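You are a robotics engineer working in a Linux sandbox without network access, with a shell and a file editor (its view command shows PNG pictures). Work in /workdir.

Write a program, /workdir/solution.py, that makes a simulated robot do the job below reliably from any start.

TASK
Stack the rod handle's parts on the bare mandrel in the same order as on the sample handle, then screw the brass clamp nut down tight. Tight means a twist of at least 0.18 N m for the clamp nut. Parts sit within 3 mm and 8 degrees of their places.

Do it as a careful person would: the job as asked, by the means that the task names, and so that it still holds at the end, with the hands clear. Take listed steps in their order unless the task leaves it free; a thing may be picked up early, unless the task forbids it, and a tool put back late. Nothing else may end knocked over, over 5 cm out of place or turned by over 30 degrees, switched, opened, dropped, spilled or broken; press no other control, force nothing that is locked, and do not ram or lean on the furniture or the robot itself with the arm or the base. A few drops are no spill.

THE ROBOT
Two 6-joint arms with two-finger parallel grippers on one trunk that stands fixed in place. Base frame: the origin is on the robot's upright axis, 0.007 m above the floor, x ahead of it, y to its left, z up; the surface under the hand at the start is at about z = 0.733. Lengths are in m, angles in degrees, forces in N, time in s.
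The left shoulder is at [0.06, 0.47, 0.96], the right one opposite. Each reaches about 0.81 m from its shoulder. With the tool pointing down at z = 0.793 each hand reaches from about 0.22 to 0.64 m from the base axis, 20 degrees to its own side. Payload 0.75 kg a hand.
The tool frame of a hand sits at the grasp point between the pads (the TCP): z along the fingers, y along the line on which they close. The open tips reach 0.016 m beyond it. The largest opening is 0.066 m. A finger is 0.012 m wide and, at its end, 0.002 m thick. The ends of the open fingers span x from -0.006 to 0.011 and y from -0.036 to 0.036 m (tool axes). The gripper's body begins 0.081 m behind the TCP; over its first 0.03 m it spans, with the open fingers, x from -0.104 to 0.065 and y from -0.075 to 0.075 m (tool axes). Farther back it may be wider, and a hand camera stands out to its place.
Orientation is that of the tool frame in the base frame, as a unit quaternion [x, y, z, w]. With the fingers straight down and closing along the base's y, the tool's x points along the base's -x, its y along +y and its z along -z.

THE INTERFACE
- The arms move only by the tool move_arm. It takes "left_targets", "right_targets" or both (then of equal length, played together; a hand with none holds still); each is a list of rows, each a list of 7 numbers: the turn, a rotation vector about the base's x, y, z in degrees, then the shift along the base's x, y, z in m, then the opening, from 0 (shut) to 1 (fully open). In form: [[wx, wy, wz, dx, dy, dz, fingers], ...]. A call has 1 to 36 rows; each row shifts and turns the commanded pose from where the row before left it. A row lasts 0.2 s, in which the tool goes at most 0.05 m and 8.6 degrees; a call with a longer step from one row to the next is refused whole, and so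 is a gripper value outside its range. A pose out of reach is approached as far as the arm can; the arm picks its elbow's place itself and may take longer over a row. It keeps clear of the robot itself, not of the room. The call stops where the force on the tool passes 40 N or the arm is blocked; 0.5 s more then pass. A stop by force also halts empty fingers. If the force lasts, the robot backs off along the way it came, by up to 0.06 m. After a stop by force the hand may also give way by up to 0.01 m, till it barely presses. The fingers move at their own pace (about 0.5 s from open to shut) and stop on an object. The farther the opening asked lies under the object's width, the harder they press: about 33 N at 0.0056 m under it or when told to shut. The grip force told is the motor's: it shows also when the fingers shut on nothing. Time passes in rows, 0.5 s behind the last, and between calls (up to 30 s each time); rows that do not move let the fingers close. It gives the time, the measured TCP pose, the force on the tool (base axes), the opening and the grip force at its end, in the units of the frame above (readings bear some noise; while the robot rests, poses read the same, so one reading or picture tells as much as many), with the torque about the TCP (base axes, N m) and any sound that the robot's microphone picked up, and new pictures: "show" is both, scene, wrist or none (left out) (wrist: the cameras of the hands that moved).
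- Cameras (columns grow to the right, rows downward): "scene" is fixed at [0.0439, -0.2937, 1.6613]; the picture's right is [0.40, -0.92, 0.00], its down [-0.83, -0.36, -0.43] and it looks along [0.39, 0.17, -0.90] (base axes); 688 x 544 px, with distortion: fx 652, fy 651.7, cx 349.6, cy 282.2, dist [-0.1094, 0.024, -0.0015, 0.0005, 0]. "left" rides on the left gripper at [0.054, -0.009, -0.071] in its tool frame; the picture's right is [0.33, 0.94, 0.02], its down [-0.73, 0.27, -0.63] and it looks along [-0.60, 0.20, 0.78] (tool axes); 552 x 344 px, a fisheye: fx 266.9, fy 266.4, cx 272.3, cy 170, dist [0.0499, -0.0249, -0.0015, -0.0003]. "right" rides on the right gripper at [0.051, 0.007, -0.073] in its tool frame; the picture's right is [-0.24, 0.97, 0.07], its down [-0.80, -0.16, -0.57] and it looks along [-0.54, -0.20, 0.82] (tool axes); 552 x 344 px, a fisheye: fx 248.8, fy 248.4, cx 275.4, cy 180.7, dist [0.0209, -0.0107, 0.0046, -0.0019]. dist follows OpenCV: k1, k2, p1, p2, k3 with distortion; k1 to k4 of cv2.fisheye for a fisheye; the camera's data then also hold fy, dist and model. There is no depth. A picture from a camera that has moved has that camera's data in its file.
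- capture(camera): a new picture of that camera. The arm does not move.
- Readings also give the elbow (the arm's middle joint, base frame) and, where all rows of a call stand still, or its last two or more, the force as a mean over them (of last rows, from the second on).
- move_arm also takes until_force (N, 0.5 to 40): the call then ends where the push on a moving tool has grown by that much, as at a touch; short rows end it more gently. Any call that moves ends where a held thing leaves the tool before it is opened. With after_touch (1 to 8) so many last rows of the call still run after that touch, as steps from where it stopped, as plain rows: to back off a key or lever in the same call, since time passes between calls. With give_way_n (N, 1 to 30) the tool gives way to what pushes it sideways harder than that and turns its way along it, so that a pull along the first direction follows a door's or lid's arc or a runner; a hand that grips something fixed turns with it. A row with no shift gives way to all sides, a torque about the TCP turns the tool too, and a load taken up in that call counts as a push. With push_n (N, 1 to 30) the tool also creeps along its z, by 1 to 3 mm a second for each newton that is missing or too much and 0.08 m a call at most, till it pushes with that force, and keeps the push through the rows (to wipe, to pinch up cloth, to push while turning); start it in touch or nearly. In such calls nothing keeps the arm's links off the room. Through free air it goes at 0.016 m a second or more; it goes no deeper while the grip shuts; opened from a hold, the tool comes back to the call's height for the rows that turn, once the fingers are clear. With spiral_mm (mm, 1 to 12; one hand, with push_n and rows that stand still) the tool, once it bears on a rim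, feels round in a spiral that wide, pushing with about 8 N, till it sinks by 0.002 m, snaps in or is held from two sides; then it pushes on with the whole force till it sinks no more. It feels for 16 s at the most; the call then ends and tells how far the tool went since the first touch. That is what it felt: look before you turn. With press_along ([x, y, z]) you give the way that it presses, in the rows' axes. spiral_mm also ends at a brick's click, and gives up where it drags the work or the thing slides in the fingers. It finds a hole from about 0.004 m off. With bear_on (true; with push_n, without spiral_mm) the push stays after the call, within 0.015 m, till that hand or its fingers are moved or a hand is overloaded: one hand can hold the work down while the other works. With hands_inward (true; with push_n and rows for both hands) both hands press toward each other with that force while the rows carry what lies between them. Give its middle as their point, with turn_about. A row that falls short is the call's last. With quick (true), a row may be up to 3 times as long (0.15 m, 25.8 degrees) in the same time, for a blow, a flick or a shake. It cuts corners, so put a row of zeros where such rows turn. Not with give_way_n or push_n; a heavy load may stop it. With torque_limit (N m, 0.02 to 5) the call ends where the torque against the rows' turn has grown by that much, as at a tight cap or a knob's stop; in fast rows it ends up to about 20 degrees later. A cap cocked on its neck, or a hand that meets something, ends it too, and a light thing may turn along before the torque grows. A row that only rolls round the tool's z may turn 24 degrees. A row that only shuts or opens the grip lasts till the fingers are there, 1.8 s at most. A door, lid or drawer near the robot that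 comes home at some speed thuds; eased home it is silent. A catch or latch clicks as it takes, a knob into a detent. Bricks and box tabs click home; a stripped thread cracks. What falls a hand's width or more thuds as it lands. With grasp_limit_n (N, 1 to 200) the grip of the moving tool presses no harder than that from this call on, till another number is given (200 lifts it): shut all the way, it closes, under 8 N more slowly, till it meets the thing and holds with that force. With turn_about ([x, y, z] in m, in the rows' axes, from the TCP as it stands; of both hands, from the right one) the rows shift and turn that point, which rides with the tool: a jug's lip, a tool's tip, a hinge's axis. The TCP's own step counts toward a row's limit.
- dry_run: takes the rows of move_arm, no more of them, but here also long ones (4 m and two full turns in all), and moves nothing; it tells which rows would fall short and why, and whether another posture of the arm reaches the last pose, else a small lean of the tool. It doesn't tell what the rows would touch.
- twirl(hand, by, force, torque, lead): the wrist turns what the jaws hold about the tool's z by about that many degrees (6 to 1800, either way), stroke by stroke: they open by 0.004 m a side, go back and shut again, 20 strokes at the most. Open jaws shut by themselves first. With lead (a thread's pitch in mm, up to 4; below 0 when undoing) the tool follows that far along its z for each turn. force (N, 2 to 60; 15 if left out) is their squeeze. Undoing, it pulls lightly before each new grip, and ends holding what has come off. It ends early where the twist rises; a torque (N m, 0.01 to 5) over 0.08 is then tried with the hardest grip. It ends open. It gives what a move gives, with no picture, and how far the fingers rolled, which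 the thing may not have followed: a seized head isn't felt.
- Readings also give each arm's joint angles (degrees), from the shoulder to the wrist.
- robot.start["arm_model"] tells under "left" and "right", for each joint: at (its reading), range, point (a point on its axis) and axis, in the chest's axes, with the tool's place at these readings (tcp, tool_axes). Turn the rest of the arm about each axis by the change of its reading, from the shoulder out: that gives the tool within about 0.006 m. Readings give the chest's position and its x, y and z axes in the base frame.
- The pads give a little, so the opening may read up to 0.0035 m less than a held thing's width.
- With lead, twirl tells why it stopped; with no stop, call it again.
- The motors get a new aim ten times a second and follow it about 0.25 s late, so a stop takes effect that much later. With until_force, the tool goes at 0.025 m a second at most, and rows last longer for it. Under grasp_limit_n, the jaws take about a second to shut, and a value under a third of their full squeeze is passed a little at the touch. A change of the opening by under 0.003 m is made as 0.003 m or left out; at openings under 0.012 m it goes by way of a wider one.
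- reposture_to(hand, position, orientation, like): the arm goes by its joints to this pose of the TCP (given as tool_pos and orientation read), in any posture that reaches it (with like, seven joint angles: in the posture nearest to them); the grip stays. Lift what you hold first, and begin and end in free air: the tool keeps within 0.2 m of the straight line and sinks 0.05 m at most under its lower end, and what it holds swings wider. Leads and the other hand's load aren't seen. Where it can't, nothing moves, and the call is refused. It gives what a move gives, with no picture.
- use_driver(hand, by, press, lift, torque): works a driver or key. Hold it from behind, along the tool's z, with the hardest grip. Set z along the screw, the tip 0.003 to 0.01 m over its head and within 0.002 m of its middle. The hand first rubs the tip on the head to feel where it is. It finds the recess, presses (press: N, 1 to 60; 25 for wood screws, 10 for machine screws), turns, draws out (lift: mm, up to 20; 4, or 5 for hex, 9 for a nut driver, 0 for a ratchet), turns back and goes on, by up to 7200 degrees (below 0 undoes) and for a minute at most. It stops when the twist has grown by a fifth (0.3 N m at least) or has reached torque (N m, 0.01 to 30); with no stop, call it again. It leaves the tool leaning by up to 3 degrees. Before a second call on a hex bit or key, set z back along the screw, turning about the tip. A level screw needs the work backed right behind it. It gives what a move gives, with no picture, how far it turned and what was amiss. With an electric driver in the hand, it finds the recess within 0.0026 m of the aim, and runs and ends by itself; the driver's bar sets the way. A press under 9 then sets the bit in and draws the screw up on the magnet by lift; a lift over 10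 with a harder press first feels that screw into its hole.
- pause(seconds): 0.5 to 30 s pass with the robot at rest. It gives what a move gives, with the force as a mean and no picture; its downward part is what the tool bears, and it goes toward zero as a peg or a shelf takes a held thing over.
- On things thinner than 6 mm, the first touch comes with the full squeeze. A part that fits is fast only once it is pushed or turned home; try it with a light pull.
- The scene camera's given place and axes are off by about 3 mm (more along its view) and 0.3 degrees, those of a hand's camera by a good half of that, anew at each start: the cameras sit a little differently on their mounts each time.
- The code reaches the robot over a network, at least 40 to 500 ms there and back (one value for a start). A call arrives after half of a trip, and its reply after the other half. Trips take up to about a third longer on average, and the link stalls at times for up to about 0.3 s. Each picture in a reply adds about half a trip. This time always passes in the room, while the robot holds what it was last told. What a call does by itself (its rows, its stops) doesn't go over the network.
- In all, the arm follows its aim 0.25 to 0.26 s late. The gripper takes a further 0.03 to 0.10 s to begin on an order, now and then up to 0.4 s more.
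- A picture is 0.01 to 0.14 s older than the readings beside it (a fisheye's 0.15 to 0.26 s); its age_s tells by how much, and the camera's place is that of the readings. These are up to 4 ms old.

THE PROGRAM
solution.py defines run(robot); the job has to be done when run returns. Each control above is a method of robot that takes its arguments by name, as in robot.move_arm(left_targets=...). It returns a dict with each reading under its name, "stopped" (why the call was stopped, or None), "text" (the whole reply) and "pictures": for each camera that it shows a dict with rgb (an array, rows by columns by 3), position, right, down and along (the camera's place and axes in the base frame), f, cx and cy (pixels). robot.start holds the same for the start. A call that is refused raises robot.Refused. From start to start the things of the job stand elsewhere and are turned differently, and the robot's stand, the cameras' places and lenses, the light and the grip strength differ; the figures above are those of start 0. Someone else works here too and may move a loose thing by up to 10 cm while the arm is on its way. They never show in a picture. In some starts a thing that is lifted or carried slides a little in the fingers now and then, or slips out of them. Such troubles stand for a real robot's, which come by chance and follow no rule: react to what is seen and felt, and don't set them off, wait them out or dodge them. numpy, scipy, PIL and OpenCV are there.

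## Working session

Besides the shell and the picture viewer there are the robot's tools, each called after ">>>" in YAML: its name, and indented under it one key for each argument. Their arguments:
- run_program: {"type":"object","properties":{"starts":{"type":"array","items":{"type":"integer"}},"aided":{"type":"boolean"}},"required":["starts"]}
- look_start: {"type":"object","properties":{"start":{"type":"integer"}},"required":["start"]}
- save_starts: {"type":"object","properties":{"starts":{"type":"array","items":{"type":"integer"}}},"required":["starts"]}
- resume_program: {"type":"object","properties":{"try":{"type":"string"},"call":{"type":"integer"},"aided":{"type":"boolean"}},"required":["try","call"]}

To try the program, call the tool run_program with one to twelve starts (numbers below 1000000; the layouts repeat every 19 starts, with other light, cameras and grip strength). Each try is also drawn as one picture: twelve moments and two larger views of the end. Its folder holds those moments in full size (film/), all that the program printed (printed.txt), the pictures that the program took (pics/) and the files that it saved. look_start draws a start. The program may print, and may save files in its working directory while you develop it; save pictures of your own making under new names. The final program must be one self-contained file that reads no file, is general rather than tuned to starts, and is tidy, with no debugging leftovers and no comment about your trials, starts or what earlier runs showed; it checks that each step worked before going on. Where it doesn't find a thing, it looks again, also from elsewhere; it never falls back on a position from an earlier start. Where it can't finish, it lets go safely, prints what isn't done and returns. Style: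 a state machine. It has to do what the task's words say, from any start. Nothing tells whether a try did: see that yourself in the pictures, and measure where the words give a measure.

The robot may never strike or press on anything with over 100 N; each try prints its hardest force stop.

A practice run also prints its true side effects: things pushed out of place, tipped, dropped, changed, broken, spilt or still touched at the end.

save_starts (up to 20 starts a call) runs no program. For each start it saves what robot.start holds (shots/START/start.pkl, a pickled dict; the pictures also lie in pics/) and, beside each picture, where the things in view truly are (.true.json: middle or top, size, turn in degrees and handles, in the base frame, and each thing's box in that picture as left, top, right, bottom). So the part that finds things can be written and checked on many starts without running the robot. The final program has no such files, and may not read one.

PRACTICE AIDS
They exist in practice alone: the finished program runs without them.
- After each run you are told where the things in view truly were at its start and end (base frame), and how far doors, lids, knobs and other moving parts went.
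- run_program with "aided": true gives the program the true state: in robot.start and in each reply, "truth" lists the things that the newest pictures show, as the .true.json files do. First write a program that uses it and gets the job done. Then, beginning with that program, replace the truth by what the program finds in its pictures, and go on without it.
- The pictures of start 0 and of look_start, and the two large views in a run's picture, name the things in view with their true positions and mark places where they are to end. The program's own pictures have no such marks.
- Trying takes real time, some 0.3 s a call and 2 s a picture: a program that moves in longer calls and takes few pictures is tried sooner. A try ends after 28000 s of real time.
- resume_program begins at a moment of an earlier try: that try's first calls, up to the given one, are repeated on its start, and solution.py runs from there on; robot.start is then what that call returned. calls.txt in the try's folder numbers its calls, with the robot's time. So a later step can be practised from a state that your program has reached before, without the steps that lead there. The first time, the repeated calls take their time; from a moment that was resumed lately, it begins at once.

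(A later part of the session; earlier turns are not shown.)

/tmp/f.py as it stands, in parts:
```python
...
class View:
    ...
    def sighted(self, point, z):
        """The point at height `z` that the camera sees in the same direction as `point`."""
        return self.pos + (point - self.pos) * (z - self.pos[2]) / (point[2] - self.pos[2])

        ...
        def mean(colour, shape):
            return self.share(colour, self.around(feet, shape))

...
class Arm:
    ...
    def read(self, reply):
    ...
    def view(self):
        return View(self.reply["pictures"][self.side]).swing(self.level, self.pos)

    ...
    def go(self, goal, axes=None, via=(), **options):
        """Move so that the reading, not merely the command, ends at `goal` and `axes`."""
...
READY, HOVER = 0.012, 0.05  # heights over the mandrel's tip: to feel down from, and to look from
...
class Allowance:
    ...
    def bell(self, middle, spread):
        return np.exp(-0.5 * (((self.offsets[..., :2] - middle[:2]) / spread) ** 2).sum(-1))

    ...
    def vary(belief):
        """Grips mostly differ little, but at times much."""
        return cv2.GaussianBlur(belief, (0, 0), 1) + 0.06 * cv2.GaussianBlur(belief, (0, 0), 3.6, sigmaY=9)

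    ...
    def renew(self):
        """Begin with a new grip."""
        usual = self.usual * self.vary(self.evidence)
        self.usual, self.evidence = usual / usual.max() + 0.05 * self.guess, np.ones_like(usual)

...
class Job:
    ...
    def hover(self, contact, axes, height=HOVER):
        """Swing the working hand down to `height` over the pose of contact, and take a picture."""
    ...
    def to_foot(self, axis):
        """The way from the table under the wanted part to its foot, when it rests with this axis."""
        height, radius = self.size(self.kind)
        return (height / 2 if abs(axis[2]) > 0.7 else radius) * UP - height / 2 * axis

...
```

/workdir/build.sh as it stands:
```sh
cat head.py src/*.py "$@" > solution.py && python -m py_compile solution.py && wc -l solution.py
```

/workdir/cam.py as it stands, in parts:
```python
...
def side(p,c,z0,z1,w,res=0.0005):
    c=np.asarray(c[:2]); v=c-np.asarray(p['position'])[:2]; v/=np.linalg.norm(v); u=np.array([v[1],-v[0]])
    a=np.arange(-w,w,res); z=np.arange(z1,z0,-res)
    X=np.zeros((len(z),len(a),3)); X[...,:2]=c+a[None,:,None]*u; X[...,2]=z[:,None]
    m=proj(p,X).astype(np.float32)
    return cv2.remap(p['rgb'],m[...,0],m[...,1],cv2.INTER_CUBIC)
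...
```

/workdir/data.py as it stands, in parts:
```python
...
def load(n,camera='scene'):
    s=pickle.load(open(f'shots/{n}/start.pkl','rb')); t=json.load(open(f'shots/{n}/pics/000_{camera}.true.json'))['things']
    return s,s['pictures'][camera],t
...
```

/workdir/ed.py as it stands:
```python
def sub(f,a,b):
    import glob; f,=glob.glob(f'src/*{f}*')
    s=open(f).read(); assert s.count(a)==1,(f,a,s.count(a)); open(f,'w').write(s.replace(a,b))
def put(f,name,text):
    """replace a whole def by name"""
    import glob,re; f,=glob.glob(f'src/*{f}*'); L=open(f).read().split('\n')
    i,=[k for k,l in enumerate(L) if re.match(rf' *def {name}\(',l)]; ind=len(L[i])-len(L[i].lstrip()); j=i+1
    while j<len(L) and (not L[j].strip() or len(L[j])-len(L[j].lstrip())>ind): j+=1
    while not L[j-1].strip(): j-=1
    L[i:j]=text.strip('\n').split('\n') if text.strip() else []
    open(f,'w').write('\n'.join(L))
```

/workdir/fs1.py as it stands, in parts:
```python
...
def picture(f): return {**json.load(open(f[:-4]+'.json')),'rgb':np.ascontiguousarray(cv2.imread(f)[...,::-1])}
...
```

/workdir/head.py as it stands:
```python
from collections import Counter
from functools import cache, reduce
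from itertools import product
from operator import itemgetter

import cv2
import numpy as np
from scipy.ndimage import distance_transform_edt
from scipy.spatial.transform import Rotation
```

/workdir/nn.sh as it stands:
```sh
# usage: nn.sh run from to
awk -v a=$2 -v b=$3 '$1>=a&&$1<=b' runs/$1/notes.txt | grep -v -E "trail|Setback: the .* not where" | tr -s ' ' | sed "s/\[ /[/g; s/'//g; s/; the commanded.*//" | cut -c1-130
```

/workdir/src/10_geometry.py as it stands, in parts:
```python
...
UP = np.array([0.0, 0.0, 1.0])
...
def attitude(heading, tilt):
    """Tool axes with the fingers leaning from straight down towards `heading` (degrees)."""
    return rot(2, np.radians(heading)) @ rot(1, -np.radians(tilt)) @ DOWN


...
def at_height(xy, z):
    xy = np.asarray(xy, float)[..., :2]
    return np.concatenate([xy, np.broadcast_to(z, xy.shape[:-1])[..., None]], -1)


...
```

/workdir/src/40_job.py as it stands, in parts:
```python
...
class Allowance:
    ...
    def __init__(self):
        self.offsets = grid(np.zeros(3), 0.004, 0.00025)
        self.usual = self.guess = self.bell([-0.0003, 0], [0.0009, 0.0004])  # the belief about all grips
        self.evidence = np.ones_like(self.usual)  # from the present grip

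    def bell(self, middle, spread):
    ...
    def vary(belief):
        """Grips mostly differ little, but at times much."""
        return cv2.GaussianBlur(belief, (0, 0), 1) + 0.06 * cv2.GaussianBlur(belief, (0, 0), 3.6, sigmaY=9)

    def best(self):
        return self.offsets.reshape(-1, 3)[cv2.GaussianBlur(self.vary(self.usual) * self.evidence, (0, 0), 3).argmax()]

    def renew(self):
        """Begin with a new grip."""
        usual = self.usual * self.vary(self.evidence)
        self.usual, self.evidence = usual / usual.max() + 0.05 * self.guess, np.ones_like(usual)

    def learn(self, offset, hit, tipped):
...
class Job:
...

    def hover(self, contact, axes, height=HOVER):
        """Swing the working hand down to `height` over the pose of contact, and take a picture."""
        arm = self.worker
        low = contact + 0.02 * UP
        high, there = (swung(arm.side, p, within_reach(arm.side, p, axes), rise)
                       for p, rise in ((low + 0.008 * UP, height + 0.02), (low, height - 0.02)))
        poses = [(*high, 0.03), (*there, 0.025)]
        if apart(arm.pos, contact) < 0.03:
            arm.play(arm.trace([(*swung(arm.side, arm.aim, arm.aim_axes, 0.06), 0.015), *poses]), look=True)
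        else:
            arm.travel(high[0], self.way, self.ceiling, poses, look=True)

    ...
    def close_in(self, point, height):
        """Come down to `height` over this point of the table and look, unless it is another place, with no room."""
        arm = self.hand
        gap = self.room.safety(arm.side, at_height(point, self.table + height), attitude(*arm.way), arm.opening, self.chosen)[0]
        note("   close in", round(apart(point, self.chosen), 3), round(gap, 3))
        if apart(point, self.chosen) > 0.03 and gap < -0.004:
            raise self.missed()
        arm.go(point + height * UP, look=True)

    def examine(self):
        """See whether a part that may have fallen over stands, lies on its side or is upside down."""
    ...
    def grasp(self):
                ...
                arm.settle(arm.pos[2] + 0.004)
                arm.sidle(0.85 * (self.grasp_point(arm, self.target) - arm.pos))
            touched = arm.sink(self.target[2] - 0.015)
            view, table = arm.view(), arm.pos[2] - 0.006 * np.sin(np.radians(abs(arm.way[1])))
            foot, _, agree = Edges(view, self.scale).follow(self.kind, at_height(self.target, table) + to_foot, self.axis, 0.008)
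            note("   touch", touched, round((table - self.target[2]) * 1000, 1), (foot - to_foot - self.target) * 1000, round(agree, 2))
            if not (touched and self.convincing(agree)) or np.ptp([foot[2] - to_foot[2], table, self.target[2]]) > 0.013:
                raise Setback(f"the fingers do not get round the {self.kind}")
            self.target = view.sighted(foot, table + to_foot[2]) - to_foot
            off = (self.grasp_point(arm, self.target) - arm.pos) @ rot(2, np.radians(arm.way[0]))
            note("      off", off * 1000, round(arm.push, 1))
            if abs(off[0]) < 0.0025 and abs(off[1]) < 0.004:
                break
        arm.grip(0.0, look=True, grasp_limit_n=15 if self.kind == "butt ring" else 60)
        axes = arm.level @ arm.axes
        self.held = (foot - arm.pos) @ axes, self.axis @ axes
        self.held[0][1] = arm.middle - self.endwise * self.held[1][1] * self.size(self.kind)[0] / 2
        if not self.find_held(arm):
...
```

View /workdir/v/a.png

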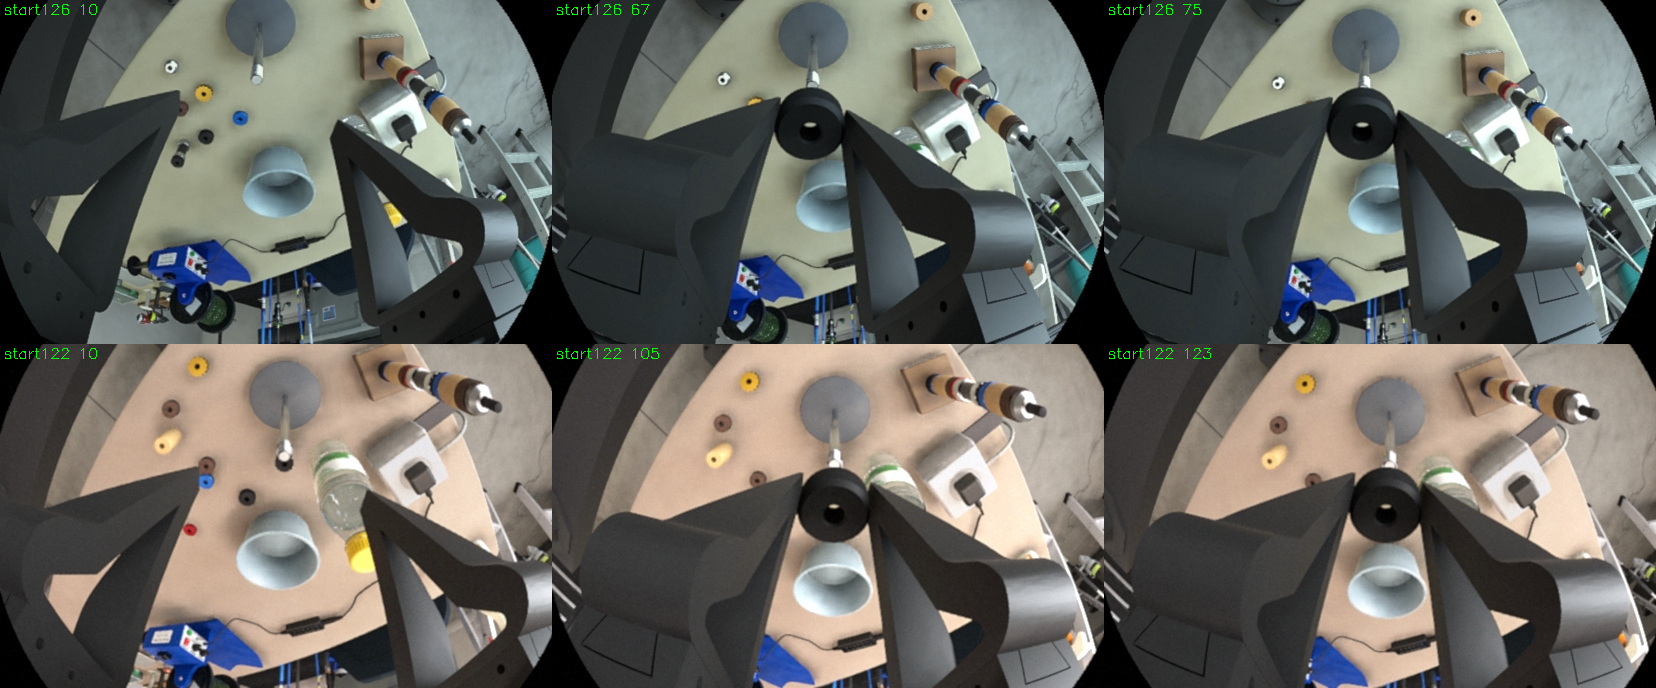

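```bash
cd /workdir && cat lib.py; sed -n 1,75p src/20_vision.py | cut -c1-190; cat > hv1.py <<'E'
from lib import *
import pickle,glob
for f in sorted(glob.glob('runs/05[0-6]*/log.pkl')):
    L=pickle.load(open(f,'rb')); o=L[0][2]
    out=[]
    for s in ('left','right'):
        if s not in o['pictures']: continue
        p=o['pictures'][s]; ax=Rotation.from_quat(o[s+'_orientation']).as_matrix(); pos=np.array(o[s+'_tool_pos'])+0.016*ax[:,2]
        e=(np.array(p['position'])-pos)@ax
        d=np.hypot(*e[:2]); h=-e[2]+0.003
        need=lambda r:(d+0.004)/(d-r)*h-h
        out.append((np.round(e*1000).tolist(),round(need(0.0135)*1000),round(need(0.016)*1000)))
    print(f[5:17],out)
E
python hv1.py
```

```text
import glob
exec(open('head.py').read()+''.join(open(f).read() for f in sorted(glob.glob('src/*.py'))))
np.set_printoptions(precision=3,suppress=True,linewidth=200)


# ---------------------------------------------------------------- what things look like

# Colours as logs of (brightness against the table's, red/green and blue/green against the robot's grey): mean, spread.
COLOURS = {
    "table": ((-0.05, 0.0, 0.0), (0.22, 0.025, 0.03)),
    "black": ((-1.05, 0.0, 0.0), (0.27, 0.04, 0.06)),
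    "blue": ((-0.65, -0.6, 0.6), (0.45, 0.22, 0.2)),
    "red": ((-0.85, 1.15, 0.0), (0.45, 0.3, 0.28)),
    "cork": ((0.02, 0.17, -0.32), (0.22, 0.05, 0.07)),
    "dull cork": ((-0.35, 0.185, -0.33), (0.3, 0.05, 0.08)),
    "burl": ((-0.7, 0.215, -0.14), (0.2, 0.05, 0.06)),
    "brass": ((-0.5, 0.21, -0.76), (0.45, 0.07, 0.2)),
    "silver": ((-0.12, 0.0, -0.02), (0.35, 0.03, 0.04)),
    "mirror": ((-0.12, 0.0, -0.02), (0.35, 0.03, 0.04)),
    "slate": ((-0.38, -0.05, 0.06), (0.17, 0.03, 0.04)),
    "wood": ((-0.44, 0.19, -0.22), (0.2, 0.045, 0.06)),
    "yellow": ((-0.1, 0.1, -0.76), (0.28, 0.09, 0.2)),
}
SHADES, SHADE_SPREAD = (-0.5, -0.15, 0.2), np.float32([0.05, 0.015, 0.015])  # what an upright face may add to these
RIVALS = {"cork": ["brass", "burl"], "dull cork": ["brass"], "burl": ["black", "cork"], "brass": ["cork"], "yellow": ["cork"], "black": ["burl"]}

# Turned outlines from the foot up: (height mm, radius mm, colour from there to the next point).
OUTLINES = {
    "butt ring": [(0, 13.5, "black"), (2, 14.8, "black"), (11, 14.8, "black"), (14, 13, "black")],
    "blue ring": [(0, 13.5, "blue"), (0.7, 14, "blue"), (7.3, 14, "blue"), (8, 13.5, "blue")],
    "red ring": [(0, 13.5, "red"), (0.7, 14, "red"), (7.3, 14, "red"), (8, 13.5, "red")],
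    "burl ring": [(0, 13.5, "burl"), (0.7, 14, "burl"), (11.3, 14, "burl"), (12, 13.5, "burl")],
    "long cork": [(0, 13, "dull cork"), (12, 13.9, "dull cork"), (24, 14.2, "dull cork"), (36, 13.9, "dull cork"), (48, 13, "cork")],
    "short cork": [(0, 13, "dull cork"), (6.5, 13.9, "dull cork"), (13, 14.2, "dull cork"), (19.5, 13.9, "dull cork"), (26, 13, "cork")],
    "reel seat": [(0, 12.5, "mirror"), (8.5, 12.5, "silver"), (13.7, 10, "black"), (38.2, 10, "black"), (41.2, 12.5, "silver"),
                  (51, 12.5, "black"), (60, 12.6, "black")],
    "winding check": [(0, 12, "mirror"), (5.3, 12, "silver"), (10, 8, "silver")],
    "clamp nut": [(5, 14.5, "brass"), (15, 14.5, "brass")],
    "stand": [(0, 50, "black"), (18, 50, "slate")],
    "sample": [(0, 43, "wood"), (21, 43, "wood")],
    "blank": [(0, 4, "black"), (12, 4, "black")],
    "rod": [(-30, 4, "steel"), (-21, 4, "thread"), (-1.4, 4, "thread"), (0, 3.05, "steel")],
    "tip": [(-13, 4, "thread"), (-1.4, 4, "thread"), (0, 3.05, "steel")],
    "bottle": [(203, 16, "yellow"), (216, 16, "yellow")],
    "socket": [(57, 17, "black"), (85, 17, "black")],
}
# Bystanders, known by their tops, as upright cylinders: (x, y, radius, height) in mm.
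BYSTANDERS = {
    "bottle": [(0, 0, 35, 160), (0, 0, 28, 185), (0, 0, 20, 216)],
    "socket": [(0, 0, 22, 85), (0, 0, 43, 55)] + [(x, y, 22, 55) for x in (-25, 25) for y in (-25, 25)],
}
STOCK = ["butt ring", "blue ring", "blue ring", "red ring", "burl ring", "burl ring",
         "long cork", "short cork", "reel seat", "winding check"]
NUT = "clamp nut"
LOOSE = sorted(set(STOCK)) + [NUT]
SHINY = NUT, "reel seat", "winding check"
BORE, NUT_HUB = 0.00425, 0.008  # radii
FLUTED, FLUTES, FLUTE_DEPTH = (NUT, "reel seat"), 14, 0.041  # round the top band; as a share of its radius
MANDREL, STACK_BASE = 0.242, 0.021


def outline(kind, scale):
    """Heights and radii in metres."""
    return np.array([point[:2] for point in OUTLINES[kind]]).T * (1 if kind in BYSTANDERS else scale) / 1000


def circle(count, start=0.0, end=2 * np.pi):
    angle = start + (np.arange(count) + 0.5) / count * (end - start)
    return np.stack([np.cos(angle), np.sin(angle), 0 * angle], -1)


def grid(centre, reach, step):
    """Points of a level square grid."""
    x, y = (np.arange(-r, r + step / 2, step) for r in np.broadcast_to(reach, 2))
    return centre + at_height(np.stack(np.meshgrid(x, y, indexing="ij"), -1), 0.0)


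class View:
053_start111 [([54.0, -11.0, -89.0], 38, 47), ([44.0, 17.0, -86.0], 47, 58)]
053_start114 [([46.0, -11.0, -86.0], 46, 57), ([50.0, 16.0, -89.0], 41, 50)]
053_start115 [([46.0, -17.0, -91.0], 46, 56), ([44.0, 8.0, -87.0], 50, 63)]
053_start117 [([48.0, -10.0, -89.0], 45, 55), ([51.0, 13.0, -91.0], 42, 52)]
053_start120 [([48.0, -17.0, -86.0], 42, 51), ([46.0, 12.0, -86.0], 46, 57)]
053_start121 [([47.0, -14.0, -85.0], 43, 53), ([51.0, 16.0, -90.0], 41, 50)]
055_start126 [([46.0, -9.0, -88.0], 48, 59), ([49.0, 17.0, -91.0], 43, 52)]
055_start128 [([52.0, -10.0, -86.0], 39, 48), ([54.0, 11.0, -92.0], 39, 48)]
056_start117 [([48.0, -10.0, -89.0], 45, 55), ([51.0, 13.0, -91.0], 42, 52)]
056_start122 [([47.0, -8.0, -89.0], 46, 57), ([46.0, 7.0, -87.0], 47, 58)]
056_start126 [([46.0, -9.0, -88.0], 48, 59), ([49.0, 17.0, -91.0], 43, 52)]
056_start127 [([44.0, -11.0, -85.0], 49, 61), ([53.0, 14.0, -88.0], 39, 47)]
056_start128 [([52.0, -10.0, -86.0], 39, 48), ([54.0, 11.0, -92.0], 39, 48)]
056_start130 [([50.0, -10.0, -90.0], 44, 54), ([46.0, 15.0, -90.0], 46, 57)]
```

```bash
cd /workdir && grep -h -E "^[0-9]+ tip \[" runs/*/notes.txt | grep scale | sed -E 's/.*\] \[ *(-?[0-9]+)\. +([0-9]+)\.\] .*/\2/' | grep -E '^[0-9]+$' | sort -n | uniq -c | tr '\n' ';'; echo; grep -n "red ring" runs/056_start130/notes.txt | cut -c1-120; awk '/red ring (left|right)/{c=16} c-->0' runs/056_start130/notes.txt | tr -s ' ' | grep -v kinds | cut -c1-120 | head -50
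```

```text
     75 0;      2 1;      3 2;      1 6;      8 7;     12 8;      9 9;      2 10;      5 14;      2 20;      5 21;
160:313 red ring left [243.   54.8] [-132.   30.] 0.008 0.031
171:344 Setback: the red ring was not caught
174:348 red ring left [218.2  27.8] [-154.   30.] 0.004 0.033
190:386 Setback: the red ring was not caught
202:399 Setback: the red ring is not in sight
214:411 Setback: the red ring is not in sight
226:423 Setback: the red ring is not in sight
229:426 red ring right [ 184.  -121.8] [178.  20.] -0.013 0.003
230:426 Setback: the red ring cannot be reached safely
232:428 red ring left [532. 190.] [-109.    0.] 0.005 0.007
233:428 Setback: the red ring cannot be reached safely
246:441 Setback: the red ring is not in sight
258:453 Setback: the red ring is not in sight
270:465 Setback: the red ring is not in sight
282:477 Setback: the red ring is not in sight
285:480 red ring left [532. 190.] [-109.    0.] 0.005 0.007
286:480 Setback: the red ring cannot be reached safely
288:482 red ring right [ 184.  -121.8] [178.  20.] -0.013 0.003
289:482 Setback: the red ring cannot be reached safely
300:493 Setback: the red ring is not in sight
312:505 Setback: the red ring is not in sight
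324:517 Setback: the red ring is not in sight
336:529 Setback: the red ring is not in sight
339:532 red ring right [ 184.  -121.8] [178.  20.] -0.013 0.003
340:532 Setback: the red ring cannot be reached safely
342:534 red ring left [532. 190.] [-109.    0.] 0.005 0.007
343:534 Setback: the red ring cannot be reached safely
356:547 Setback: the red ring is not in sight
368:559 Setback: the red ring is not in sight
380:571 Setback: the red ring is not in sight
392:583 Setback: the red ring is not in sight
395:586 red ring right [ 184.  -121.8] [178.  20.] -0.013 0.003
396:586 Setback: the red ring cannot be reached safely
398:588 red ring left [532. 190.] [-109.    0.] 0.005 0.007
399:588 Setback: the red ring cannot be reached safely
412:601 Setback: the red ring is not in sight
424:613 Setback: the red ring is not in sight
436:625 Setback: the red ring is not in sight
448:637 Setback: the red ring is not in sight
451:640 red ring left [532. 190.] [-109.    0.] 0.005 0.007
452:640 Setback: the red ring cannot be reached safely
454:642 red ring right [ 184.  -121.8] [178.  20.] -0.013 0.003
455:642 Setback: the red ring cannot be reached safely
466:653 Setback: the red ring is not in sight
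468:655 Not done: still to be put on the mandrel: blue ring, red ring, burl ring, short cork, reel seat, winding check, 
313 red ring left [243. 54.8] [-132. 30.] 0.008 0.031
314 part [-14.7 -40.6 -97.4] dz -7 [ 0.5 -0.9] 0.99 0.96
314 close in 0.02 0.027
315 part [ -1.5 2.3 -31.1] dz -5 [ 0.1 -2.2] 0.97 0.96
320 touch True 4.7 [ 1.9 1.2 -0.4] 0.92
320 off [-7. -0.1 -3. ] 2.6
342 touch True 0.2 [-4. -6.5 -5.1] 0.9
342 off [-1.8 -0.4 -3. ] 1.3
343 width 0.0
344 Setback: the red ring was not caught
347 regain False 4.2
348 fallen [216. 22. 738.1] 0.42
348 red ring left [218.2 27.8] [-154. 30.] 0.004 0.033
349 lies [-30.3 -32.2 -95.6] -6 [ 0. 0. 100.] 0.94 [1.35, 1.38, 1.46, 1.5, 1.45, 1.44, 1.49, 1.78]
349 clear 0.59
349 close in 0.018 0.034
350 lies [ -0.2 1.9 -45.9] -4 [ 0. 0. 100.] 0.97 [1.03, 1.35, 1.35, 1.35, 1.34, 1.37, 1.36, 1.81]
350 clear 0.62
351 part [-34.2 -16.8 -94.3] dz -4 [2.9 0. ] 0.93 0.93
351 close in 0.02 0.031
352 part [ 5.7 4.1 -33.3] dz -4 [ 3.1 -0.6] 0.91 0.93
359 touch True 4.8 [ 1.6 -2.3 -0.3] 0.81
359 off [-7.1 -0.5 -3. ] 2.9
384 touch True -0.8 [-5.5 -4.3 -5.5] 0.83
384 off [-0.5 1.4 -3. ] 6.2
385 width 0.0
426 red ring right [ 184. -121.8] [178. 20.] -0.013 0.003
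426 Setback: the red ring cannot be reached safely
428 fallen [452. 200. 738.1] 0.06
428 red ring left [532. 190.] [-109. 0.] 0.005 0.007
428 Setback: the red ring cannot be reached safely
430 fallen [564. -12. 738.1] 0.01
431 search 0.42 0.12 []
432 search 0.36 0.27 []
433 search 0.24 0.14 []
434 regain False 2.3
435 search 0.42 -0.12 []
436 regain False 7.0
437 search 0.22 0.33 []
438 regain False 1.5
439 search 0.24 -0.14 []
440 search 0.36 -0.27 []
441 search 0.22 -0.33 []
441 Setback: the red ring is not in sight
443 regain False 4.7
480 red ring left [532. 190.] [-109. 0.] 0.005 0.007
480 Setback: the red ring cannot be reached safely
482 fallen [452. 200. 738.1] 0.05
482 red ring right [ 184. -121.8] [178. 20.] -0.013 0.003
482 Setback: the red ring cannot be reached safely
```

```bash
cd /workdir && cp -r src src_bak15 && cat > e77.py <<'E'
from ed import *
sub('job','''    def hover(self, contact, axes, height=HOVER):
        """Swing the working hand down to `height` over the pose of contact, and take a picture."""
        arm = self.worker
        low = contact + 0.02 * UP
''','''    def hover(self, contact, axes):
        """Swing the working hand down over the pose of contact and take a picture, from so high that a held part does not hide the tip."""
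        arm = self.worker
        eye, low = attitude(*self.way) @ arm.eye, contact + 0.02 * UP
        height = max(eye[2] * 0.021 / (np.hypot(*eye[:2]) - 0.015), HOVER)
''')
sub('job','''            self.target = view.sighted(foot, table + to_foot[2]) - to_foot
''','''            slant = np.clip(arm.way[1] / 33, 0, 1) ** 2  # the flatter the view, the more the part's size tells its distance
            self.target = at_height((1 - slant) * view.sighted(foot, table + to_foot[2]) + slant * foot - to_foot, table)
''')
sub('job','''        arm.go(point + height * UP, look=True)

    def examine''','''        arm.go(point + height * UP, look=True, **({"until_force": 18} if gap < 0 else {}))

    def examine''')
E
python e77.py; cat src/10_geometry.py | sed -n 1,67p; sh nn.sh 056_start126 176 200;  sh nn.sh 056_start126 440 535 | grep -E "STOPPED|IN |tip|Setback|SLID|ring (l|r)"
```

```text
# ---------------------------------------------------------------- geometry

UP = np.array([0.0, 0.0, 1.0])
DOWN = np.diag([-1.0, 1.0, -1.0])

first = itemgetter(0)


def unit(v):
    return v / np.linalg.norm(v, axis=-1, keepdims=True)


def rot(axis, angle):
    """Rotation matrices about one of the coordinate axes."""
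    angle = np.asarray(angle, float)
    m = np.zeros(angle.shape + (3, 3))
    i, j = (axis + 1) % 3, (axis + 2) % 3
    m[..., axis, axis] = 1
    m[..., i, i] = m[..., j, j] = np.cos(angle)
    m[..., j, i] = np.sin(angle)
    m[..., i, j] = -np.sin(angle)
    return m


def turn(rotvec):
    return Rotation.from_rotvec(rotvec).as_matrix()


def rotvec(matrix):
    return Rotation.from_matrix(matrix).as_rotvec()


def towards(heading):
    """The level direction with this heading (degrees)."""
    return rot(2, np.radians(heading))[..., 0]


def attitude(heading, tilt):
    """Tool axes with the fingers leaning from straight down towards `heading` (degrees)."""
    return rot(2, np.radians(heading)) @ rot(1, -np.radians(tilt)) @ DOWN


def way_of(axes, ahead):
    """The heading, within half a turn of `ahead`, and the tilt of these tool axes."""
    _, y, z = axes.T
    swing = (np.degrees(np.arctan2(-y[0], y[1])) - ahead + 180) % 360 - 180
    return np.array([ahead + swing, np.degrees(np.arcsin(np.cross(y, UP) @ z))])


def sideways(axis):
    """Two unit vectors square to `axis` and to each other."""
    return np.linalg.svd(axis[None])[2][1:]


def swing_onto(a, b):
    """The smallest rotation that takes the direction `a` to `b`."""
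    return Rotation.align_vectors([b], [a])[0].as_matrix()


def at_height(xy, z):
    xy = np.asarray(xy, float)[..., :2]
    return np.concatenate([xy, np.broadcast_to(z, xy.shape[:-1])[..., None]], -1)


def apart(a, b):
    """Horizontal distance."""
    return np.linalg.norm(np.asarray(a)[..., :2] - np.asarray(b)[..., :2], axis=-1)
176 regain False 6.3
177 fallen [546. 104. 737.6] 0.02
177 butt ring left [400. 150.7] [101. 5.] 0.01 0.026
178 lies [1.7 -4.1 -127.5] -3 [0. 0. 100.] 1.0 [0.86, 0.84, 0.87, 0.83, 0.9, 0.89, 0.89, 1.86]
178 clear 0.98
178 close in 0.003 0.028
179 lies [-0.8 -1.7 -50. ] -4 [0. 0. 100.] 1.0 [1.07, 1.14, 1.13, 1.15, 1.07, 1.1, 1.06, 1.87]
179 clear 0.97
180 part [0.6 -2.7 -122.7] dz -3 [0.3 0.2] 1.0 0.93
180 kinds {butt: 0.91}
180 close in 0.003 0.029
181 part [-2.1 -1.3 -39.6] dz -4 [1. -1.3] 0.98 0.92
181 kinds {butt: 0.9}
191 touch True -1.3 [-0.7 1. -1.5] 0.86
191 off [-0.6 -1.9 -0.5] 8.2
192 held [0.4 0.6 1.6] [1.5 -1.5] 0.85 0.027
194 Setback: stopped in row 9 (left hand): the held thing left the tool
196 regain True 7.4
197 fallen [422. -44. 737.6] 0.56
197 butt ring right [420.5 -39.7] [-88. 0.] 0.014 0.033
198 lies [-2. 8.5 -123.3] 0 [0. 0. 100.] 1.0 [1.47, 1.31, 1.32, 1.33, 1.44, 1.53, 1.42, 1.84]
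198 clear 0.98
198 close in 0.005 0.037
199 lies [-3.3 -4. -54.3] -3 [0. 0. 100.] 1.0 [1.11, 1.28, 1.24, 0.99, 1.2, 1.06, 1.04, 1.86]
199 clear 0.98
200 part [1.8 3.5 -122.8] dz -1 [0.6 1.4] 1.0 0.94
200 kinds {butt: 0.94, reel: 0.27}
200 close in 0.005 0.038
446 tip [-0.3 0.8 -0. ] [0.4 0.9 0. -0. ] False 0.83
456 STOPPED [-0.3 -0.3 -0.4] drop -0.9
456 tipped -0.6
457 tip [0.6 -0.4 -0. ] [1.1 -0.2 0.6 -0.6] False 0.75
464 STOPPED [1.7 -1.1 -1. ] drop -1.3
464 tipped -1.4
465 tip [-0.8 -0.3 -0. ] [-0.4 -0.1 -1.2 -0.6] False 0.83
471 STOPPED [-0.9 -0.1 0.2] drop -1.3
471 tipped -0.5
472 tip [0.6 -0.1 -0. ] [1. -0.2 0.6 -0.6] False 0.83
478 STOPPED [-0.9 -0.3 0.5] drop -1.3
478 tipped -0.6
479 tip [-0.3 -0.1 -0. ] [0.3 -0.2 0. -0.6] False 0.84
486 STOPPED [-1.3 -1.7 0.1] drop -1.2
486 tipped -0.7
487 tip [0.1 0.1 0. ] [0.2 0.4 0. -0. ] False 0.83
493 STOPPED [-4.5 1. 0. ] drop -1.1
493 tipped 1.0
494 tip [-0. 0.3 -0. ] [0.6 0.6 1.2 -0. ] False 0.83
502 STOPPED [-1.6 0.4 -0.1] drop -1.1
502 tipped 0.2
503 tip [0.2 0. -0. ] [1.4 0.5 0. -0. ] False 0.79
511 STOPPED [-2.8 -0.5 -0.3] drop -1.1
511 tipped 1.9
512 tip [1. -0.6 0. ] [2.2 0.2 1.2 -0.6] False 0.85
521 STOPPED [0.4 -0.5 -1.3] drop -1.1
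521 tipped -0.6
522 tip [-0.9 0.8 -0. ] [0.1 1.6 -0.6 0.6] False 0.8
531 STOPPED [-0.7 -0.4 -0.1] drop -1.1
531 tipped -0.4
531 Setback: the red ring does not go on
```

```bash
cd /workdir && cat al1.py; echo ----; cat al5.py
```

```text
from lib import *
from logs import *
import re
num=lambda s:[float(x) for x in re.findall(r'-?\d+\.?\d*(?:e[-+]\d+)?',s)]
OUT={}
for f in sorted(glob.glob('runs/0[345]*/notes.txt')):
    if f<'runs/034': continue
    run=f[5:-10]; T=open(f).read().split('\n')
    try: L=pickle.load(open(f'runs/{run}/log.pkl','rb')); S=pickle.load(open(f'runs/{run}/snaps.pkl','rb'))
    except Exception: continue
    G={}; last=None
    for l in T:
        if not(' held [' in l or ' IN [' in l or 'STOPPED' in l): continue
        v=num(l); i=int(v[0]); k=max(k for k in S if k[0]<i); s=S[k]
        if k[1]!='thread': continue
        g=G.setdefault(k[0],dict(kind=s['kind'],tries=[]))
        if 'held' in l:
            A=s['plumb']@Rotation.from_quat(L[i][2][s['worker']+'_orientation']).as_matrix(); a=np.radians(v[4:6]); a=np.r_[a,np.sqrt(1-a@a)]@A
            last=np.r_[v[1:4],np.degrees(np.arctan2(a[0],-a[2])),v[6]]
            if g['tries'] and g['tries'][-1]['after'] is None: g['tries'][-1]['after']=last
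        else: g['tries'].append(dict(i=i,hit='IN' in l,r=np.array(v[1:4]),sole=v[4],before=last,after=None))
    OUT[run]=list(G.values())
pickle.dump(OUT,open('al1.pkl','wb'))
----
import pickle,numpy as np
np.set_printoptions(precision=1,suppress=True)
O=pickle.load(open('al1.pkl','rb'))
for run,G in O.items():
    for g in G:
        if g['kind']=='clamp nut': print(run[9:],[(float(t['r'][2]),None if t['after'] is None else round(float(t['after'][3]-t['before'][3]))) for t in g['tries']],end='; ')
```

```bash
cd /workdir && export OMP_NUM_THREADS=1 && time python al1.py && cat > al6.py <<'E'
import pickle,numpy as np
np.set_printoptions(precision=2,suppress=True,linewidth=200)
O=pickle.load(open('al1.pkl','rb')); D=[]
for run,G in O.items():
    for g in G:
        T=g['tries']
        if not T or T[-1]['r'][2]>-4.5 or g['kind']=='clamp nut': continue
        for t in T[:-1]:
            if t['after'] is None or t['r'][1]>3.5: continue
            D.append([*(T[-1]['r']-t['r'])[:2],t['r'][2],t['after'][3]-t['before'][3],*t['r'][:2]])
D=np.array(D); print(len(D)); d=np.hypot(D[:,0],D[:,1])
for lo,hi in ((-9,-2.5),(-2.5,-1.5),(-1.5,-.9),(-.9,-.5),(-.5,-.2),(-.2,.2),(.2,.6),(.6,9)):
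    m=(D[:,2]>lo)&(D[:,2]<=hi)&(abs(D[:,3])<2.5); print('z',lo,hi,m.sum(),np.percentile(d[m],[10,25,50,75,90]) if m.any() else '')
for lo,hi in ((-90,-4),(-4,-2),(-2,-1),(-1,-.5),(-.5,-.2),(-.2,.2),(.2,.5),(.5,1),(1,2),(2,4),(4,90)):
    m=(D[:,3]>lo)&(D[:,3]<=hi); print('tip',lo,hi,m.sum(),(D[m,0]>.3).sum(),(D[m,0]<-.3).sum())
H=np.array([g['tries'][-1]['r'][:2] for G in O.values() for g in G if g['tries'] and g['tries'][-1]['r'][2]<-4.5]); print(len(H),H.mean(0),H.std(0))
print(np.bincount([sum(t['r'][1]<3.5 for t in g['tries']) for r,G in O.items() for g in G if r<'055']),np.bincount([sum(t['r'][1]<3.5 for t in g['tries']) for r,G in O.items() for g in G if r>'055']))
for t in [g for g in O['056_start126'] if g['kind']=='red ring'][0]['tries']: print(t['r'],round(t['after'][3]-t['before'][3],1))
E
python al6.py
```

```text
445
z -9 -2.5 40 [0.31 0.51 0.83 1.3  1.74]
z -2.5 -1.5 28 [0.68 1.02 1.47 1.93 2.21]
z -1.5 -0.9 47 [0.53 0.91 1.2  1.67 2.02]
z -0.9 -0.5 50 [0.56 0.85 1.26 1.72 2.  ]
z -0.5 -0.2 70 [0.5  0.81 1.43 2.   2.89]
z -0.2 0.2 76 [0.7  1.15 1.61 2.09 2.68]
z 0.2 0.6 34 [0.56 0.87 1.11 1.75 2.19]
z 0.6 9 65 [0.61 0.81 1.43 1.86 2.36]
tip -90 -4 16 2 13
tip -4 -2 18 4 13
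tip -2 -1 20 4 14
tip -1 -0.5 29 8 18
tip -0.5 -0.2 38 7 23
tip -0.2 0.2 212 76 103
tip 0.2 0.5 65 23 29
tip 0.5 1 28 13 10
tip 1 2 15 11 4
tip 2 4 3 2 0
tip 4 90 1 0 1
635 [-0.11  0.01] [0.74 0.54]
[ 20 362 104  51  21  13   9   4   4  14   8] [ 3 51 17 10  0  2  2  1  0  2  1]
[-0.3 -0.3 -0.4] -0.6
[ 1.7 -1.1 -1. ] -1.4
[-0.9 -0.1  0.2] -0.5
[-0.9 -0.3  0.5] -0.6
[-1.3 -1.7  0.1] -0.7
[-4.5  1.   0. ] 1.1
[-1.6  0.4 -0.1] 0.2
[-2.8 -0.5 -0.3] 1.9
[ 0.4 -0.5 -1.3] -0.5
[-0.7 -0.4 -0.1] -0.3
real	0m10.451s
user	0m9.323s
sys	0m0.958s
```

```bash
cd /workdir && cat > e78.py <<'E'
from ed import *
sub('job','''        self.evidence = np.ones_like(self.usual)  # from the present grip
''','''        self.evidence, self.side = np.ones_like(self.usual), 0.0  # from the present grip
''')
put('job','best','''
    def best(self):
        belief = self.vary(self.usual) * self.evidence * (1 + 0.7 * np.tanh(self.side))
        return self.offsets.reshape(-1, 3)[cv2.GaussianBlur(belief, (0, 0), 3).argmax()]
''')
sub('job','''        self.usual, self.evidence = usual / usual.max() + 0.05 * self.guess, np.ones_like(usual)
''','''        self.usual, self.evidence, self.side = usual / usual.max() + 0.05 * self.guess, np.ones_like(usual), 0.0
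''')
put('job','learn','''
    def learn(self, reached, hit, tipped):
        """A part that was stopped late had the rod close to its bore. One that has tipped in the fingers tells on which side."""
        chance = 0.01 + 0.8 * self.bell(reached, 0.0011)
        self.evidence *= chance if hit else 1 - chance
        if not hit and reached[2] < -0.0007 and abs(tipped) < 0.04:
            self.evidence *= 0.3 + self.bell(reached, 0.0014)
        self.side += (not hit) * np.tanh(tipped / 0.035) * np.tanh((self.offsets[..., 0] - reached[0]) / 0.0007)
''')
E
python e78.py; cat exp.py; cat x_lim.py; cat > al7.py <<'E'
from lib import *
# simulate: true bore at b, execution noise .55/.35, hit within .75, low stop within 1.4, pivot p
rng=np.random.default_rng(0)
old={}; exec(open('head.py').read()+''.join(open(f).read() for f in sorted(glob.glob('src_bak15/*.py'))),old)
for name,C in (('old',old['Allowance']),('new',Allowance)):
    rng=np.random.default_rng(1); N=[]
    for run in range(120):
        A=C(); c=rng.normal([-.1,0],[.6,.35])
        for part in range(11):
            A.renew(); b=c+rng.normal(0,[.3,.2])+(rng.random()<.12)*rng.normal(0,[1.6,.8]); p=b[0]+rng.normal(0,1.5); k=np.exp(rng.normal(-1.3,1.2))
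            for n in range(1,11):
                r=A.best()[:2]*1000+rng.normal(0,[.55,.35]); d=np.linalg.norm(r-b); hit=d<.9
                z=-9 if hit else rng.normal(0,.3)-max(0,1.9-d)*1.2
                A.learn(np.r_[r,z]/1000,hit,np.radians(0 if hit else k*(p-r[0])+rng.normal(0,.25)))
                if hit: break
            else: n=11
            N.append(n)
    print(name,np.mean(N).round(2),np.bincount(N))
E
python al7.py
```

```text
import copy,builtins
def _print(*a):
    note(*[str(x)[:90] for x in a]); builtins.print(len(R.log)-1,*[str(x)[:70] for x in a])
def snap(job): return copy.deepcopy({k:v for k,v in vars(job).items() if k not in('robot','arms','room','worker','hand','scene','allowance')}|{'belief':job.allowance.usual if hasattr(job,'allowance') else None,'arms':{s:{k:v for k,v in vars(a).items() if k not in('robot','reply')} for s,a in job.arms.items()},'worker':getattr(job,'worker',job.hand).side,'hand':job.hand.side})
def run(robot):
    global R,print
    R=Rec(robot); print=_print; snaps={}
    resumed='STATE' in globals()
    if resumed:
        for s in ('left','right'): robot.start.setdefault('pictures',{}).setdefault(s,{'position':np.zeros(3),'rgb':np.zeros((8,8,3),np.uint8),'right':[1,0,0],'down':[0,1,0],'along':[0,0,1],'cy':1,'fy':1})
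    job=Job(R); state=job.survey; job.setbacks=globals().get('START_SETBACKS',14)
    if resumed:
        for s,a in STATE.pop('arms').items(): vars(job.arms[s]).update(a)
        job.worker,job.hand=job.arms[STATE.pop('worker')],job.arms[STATE.pop('hand')]; STATE.pop('setbacks'); vars(job).update(STATE); job.allowance=Allowance(); job.allowance.usual=STATE['belief']; state=getattr(job,FIRST); job.scene=type('V',(),{'field':np.zeros((544,688),np.uint8)}); job.axis=UP if job.axis[2]==1 else job.axis
    try:
        while state and job.setbacks<PATIENCE+4 and len(R.log)<globals().get('MAX_CALLS',1800):
            snaps[len(R.log)-1,state.__name__]=snap(job)
            try: state=state()
            except Exception as trouble:
                if not isinstance(trouble,Setback): import traceback; builtins.print('EXC',traceback.format_exc()[-420:]); job.setbacks+=8
                print("Setback:",trouble); job.setbacks+=1; state=job.recover
        job.report()
    finally:
        R.save(); pickle.dump(snaps,open('snaps.pkl','wb'))
MAX_CALLS=1800
START_SETBACKS=10
old 1.95 [  0 830 259  94  44  22  10   8  10   2   2  39]
new 2.07 [  0 800 267  99  47  16   8  19  12   4   7  41]
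```

```bash
cd /workdir && export OMP_NUM_THREADS=1 && cat > al7.py <<'E'
from lib import *
def load(d,*subs):
    s=open('head.py').read()+''.join(open(f).read() for f in sorted(glob.glob(d+'/*.py')))
    for a,b in subs: assert a in s; s=s.replace(a,b)
    g={}; exec(s,g); return g['Allowance']
V={'old':load('src_bak15'),'new':load('src'),'nolow':load('src',('reached[2] < -0.0007','False')),'noside':load('src',('0.7 * np.tanh(self.side)','0')),
 'wide':load('src',('0.06 * cv2.GaussianBlur(belief, (0, 0), 3.6, sigmaY=9)','0.15 * cv2.GaussianBlur(belief, (0, 0), 4, sigmaY=8)')),
 'narrowbell':load('src',('0.01 + 0.8 * self.bell(reached, 0.0011)','0.01 + 0.9 * self.bell(reached, 0.0008)')),
 'both':load('src',('0.01 + 0.8 * self.bell(reached, 0.0011)','0.01 + 0.9 * self.bell(reached, 0.0008)'),('0.06 * cv2.GaussianBlur(belief, (0, 0), 3.6, sigmaY=9)','0.15 * cv2.GaussianBlur(belief, (0, 0), 4, sigmaY=8)'))}
for name,C in V.items():
    N=[]
    for run in range(400):
        A=C(); c=np.random.default_rng(run).normal([-.1,0],[.6,.35])
        for part in range(11):
            rng=np.random.default_rng([run,part])
            A.renew(); b=c+rng.normal(0,[.3,.2])+(rng.random()<.12)*rng.normal(0,[1.6,.8]); p=b[0]+rng.normal(0,1.5); k=np.exp(rng.normal(-1.3,1.2))
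            for n in range(1,11):
                r=A.best()[:2]*1000+rng.normal(0,[.55,.35]); d=np.linalg.norm(r-b+rng.normal(0,.3,2)); hit=d<1.0
                z=-9 if hit else rng.normal(0,.4)-max(0,1.9-d)*1.2
                A.learn(np.r_[r,z]/1000,hit,np.radians(0 if hit else k*(p-r[0])+rng.normal(0,.25)))
                if hit: break
            else: n=11
            N.append(n)
    print(name,np.mean(N).round(2),np.bincount(N))
E
python al7.py
```

```text
old 2.12 [   0 2578  948  342  140   85   60   28   23   25   20  151]
new 2.07 [   0 2563  953  354  157   85   66   35   32   20   23  112]
nolow 2.11 [   0 2566  946  352  149   82   66   28   29   19   17  146]
noside 2.12 [   0 2583  929  346  135   84   60   45   35   22   26  135]
wide 2.08 [   0 2585  934  346  151   93   67   39   21   25   20  119]
narrowbell 2.04 [   0 2613  936  342  143   89   56   35   31   25   18  112]
both 2.02 [   0 2616  938  336  152   84   68   41   28   22   15  100]
```

```bash
cd /workdir && cat > e79.py <<'E'
from ed import *
sub('job','0.01 + 0.8 * self.bell(reached, 0.0011)','0.01 + 0.85 * self.bell(reached, 0.00095)')
sub('job','0.06 * cv2.GaussianBlur(belief, (0, 0), 3.6, sigmaY=9)','0.1 * cv2.GaussianBlur(belief, (0, 0), 4, sigmaY=8)')
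E
python e79.py && sh build.sh dev.py x_lim.py exp.py
```

```text
1834 solution.py
```

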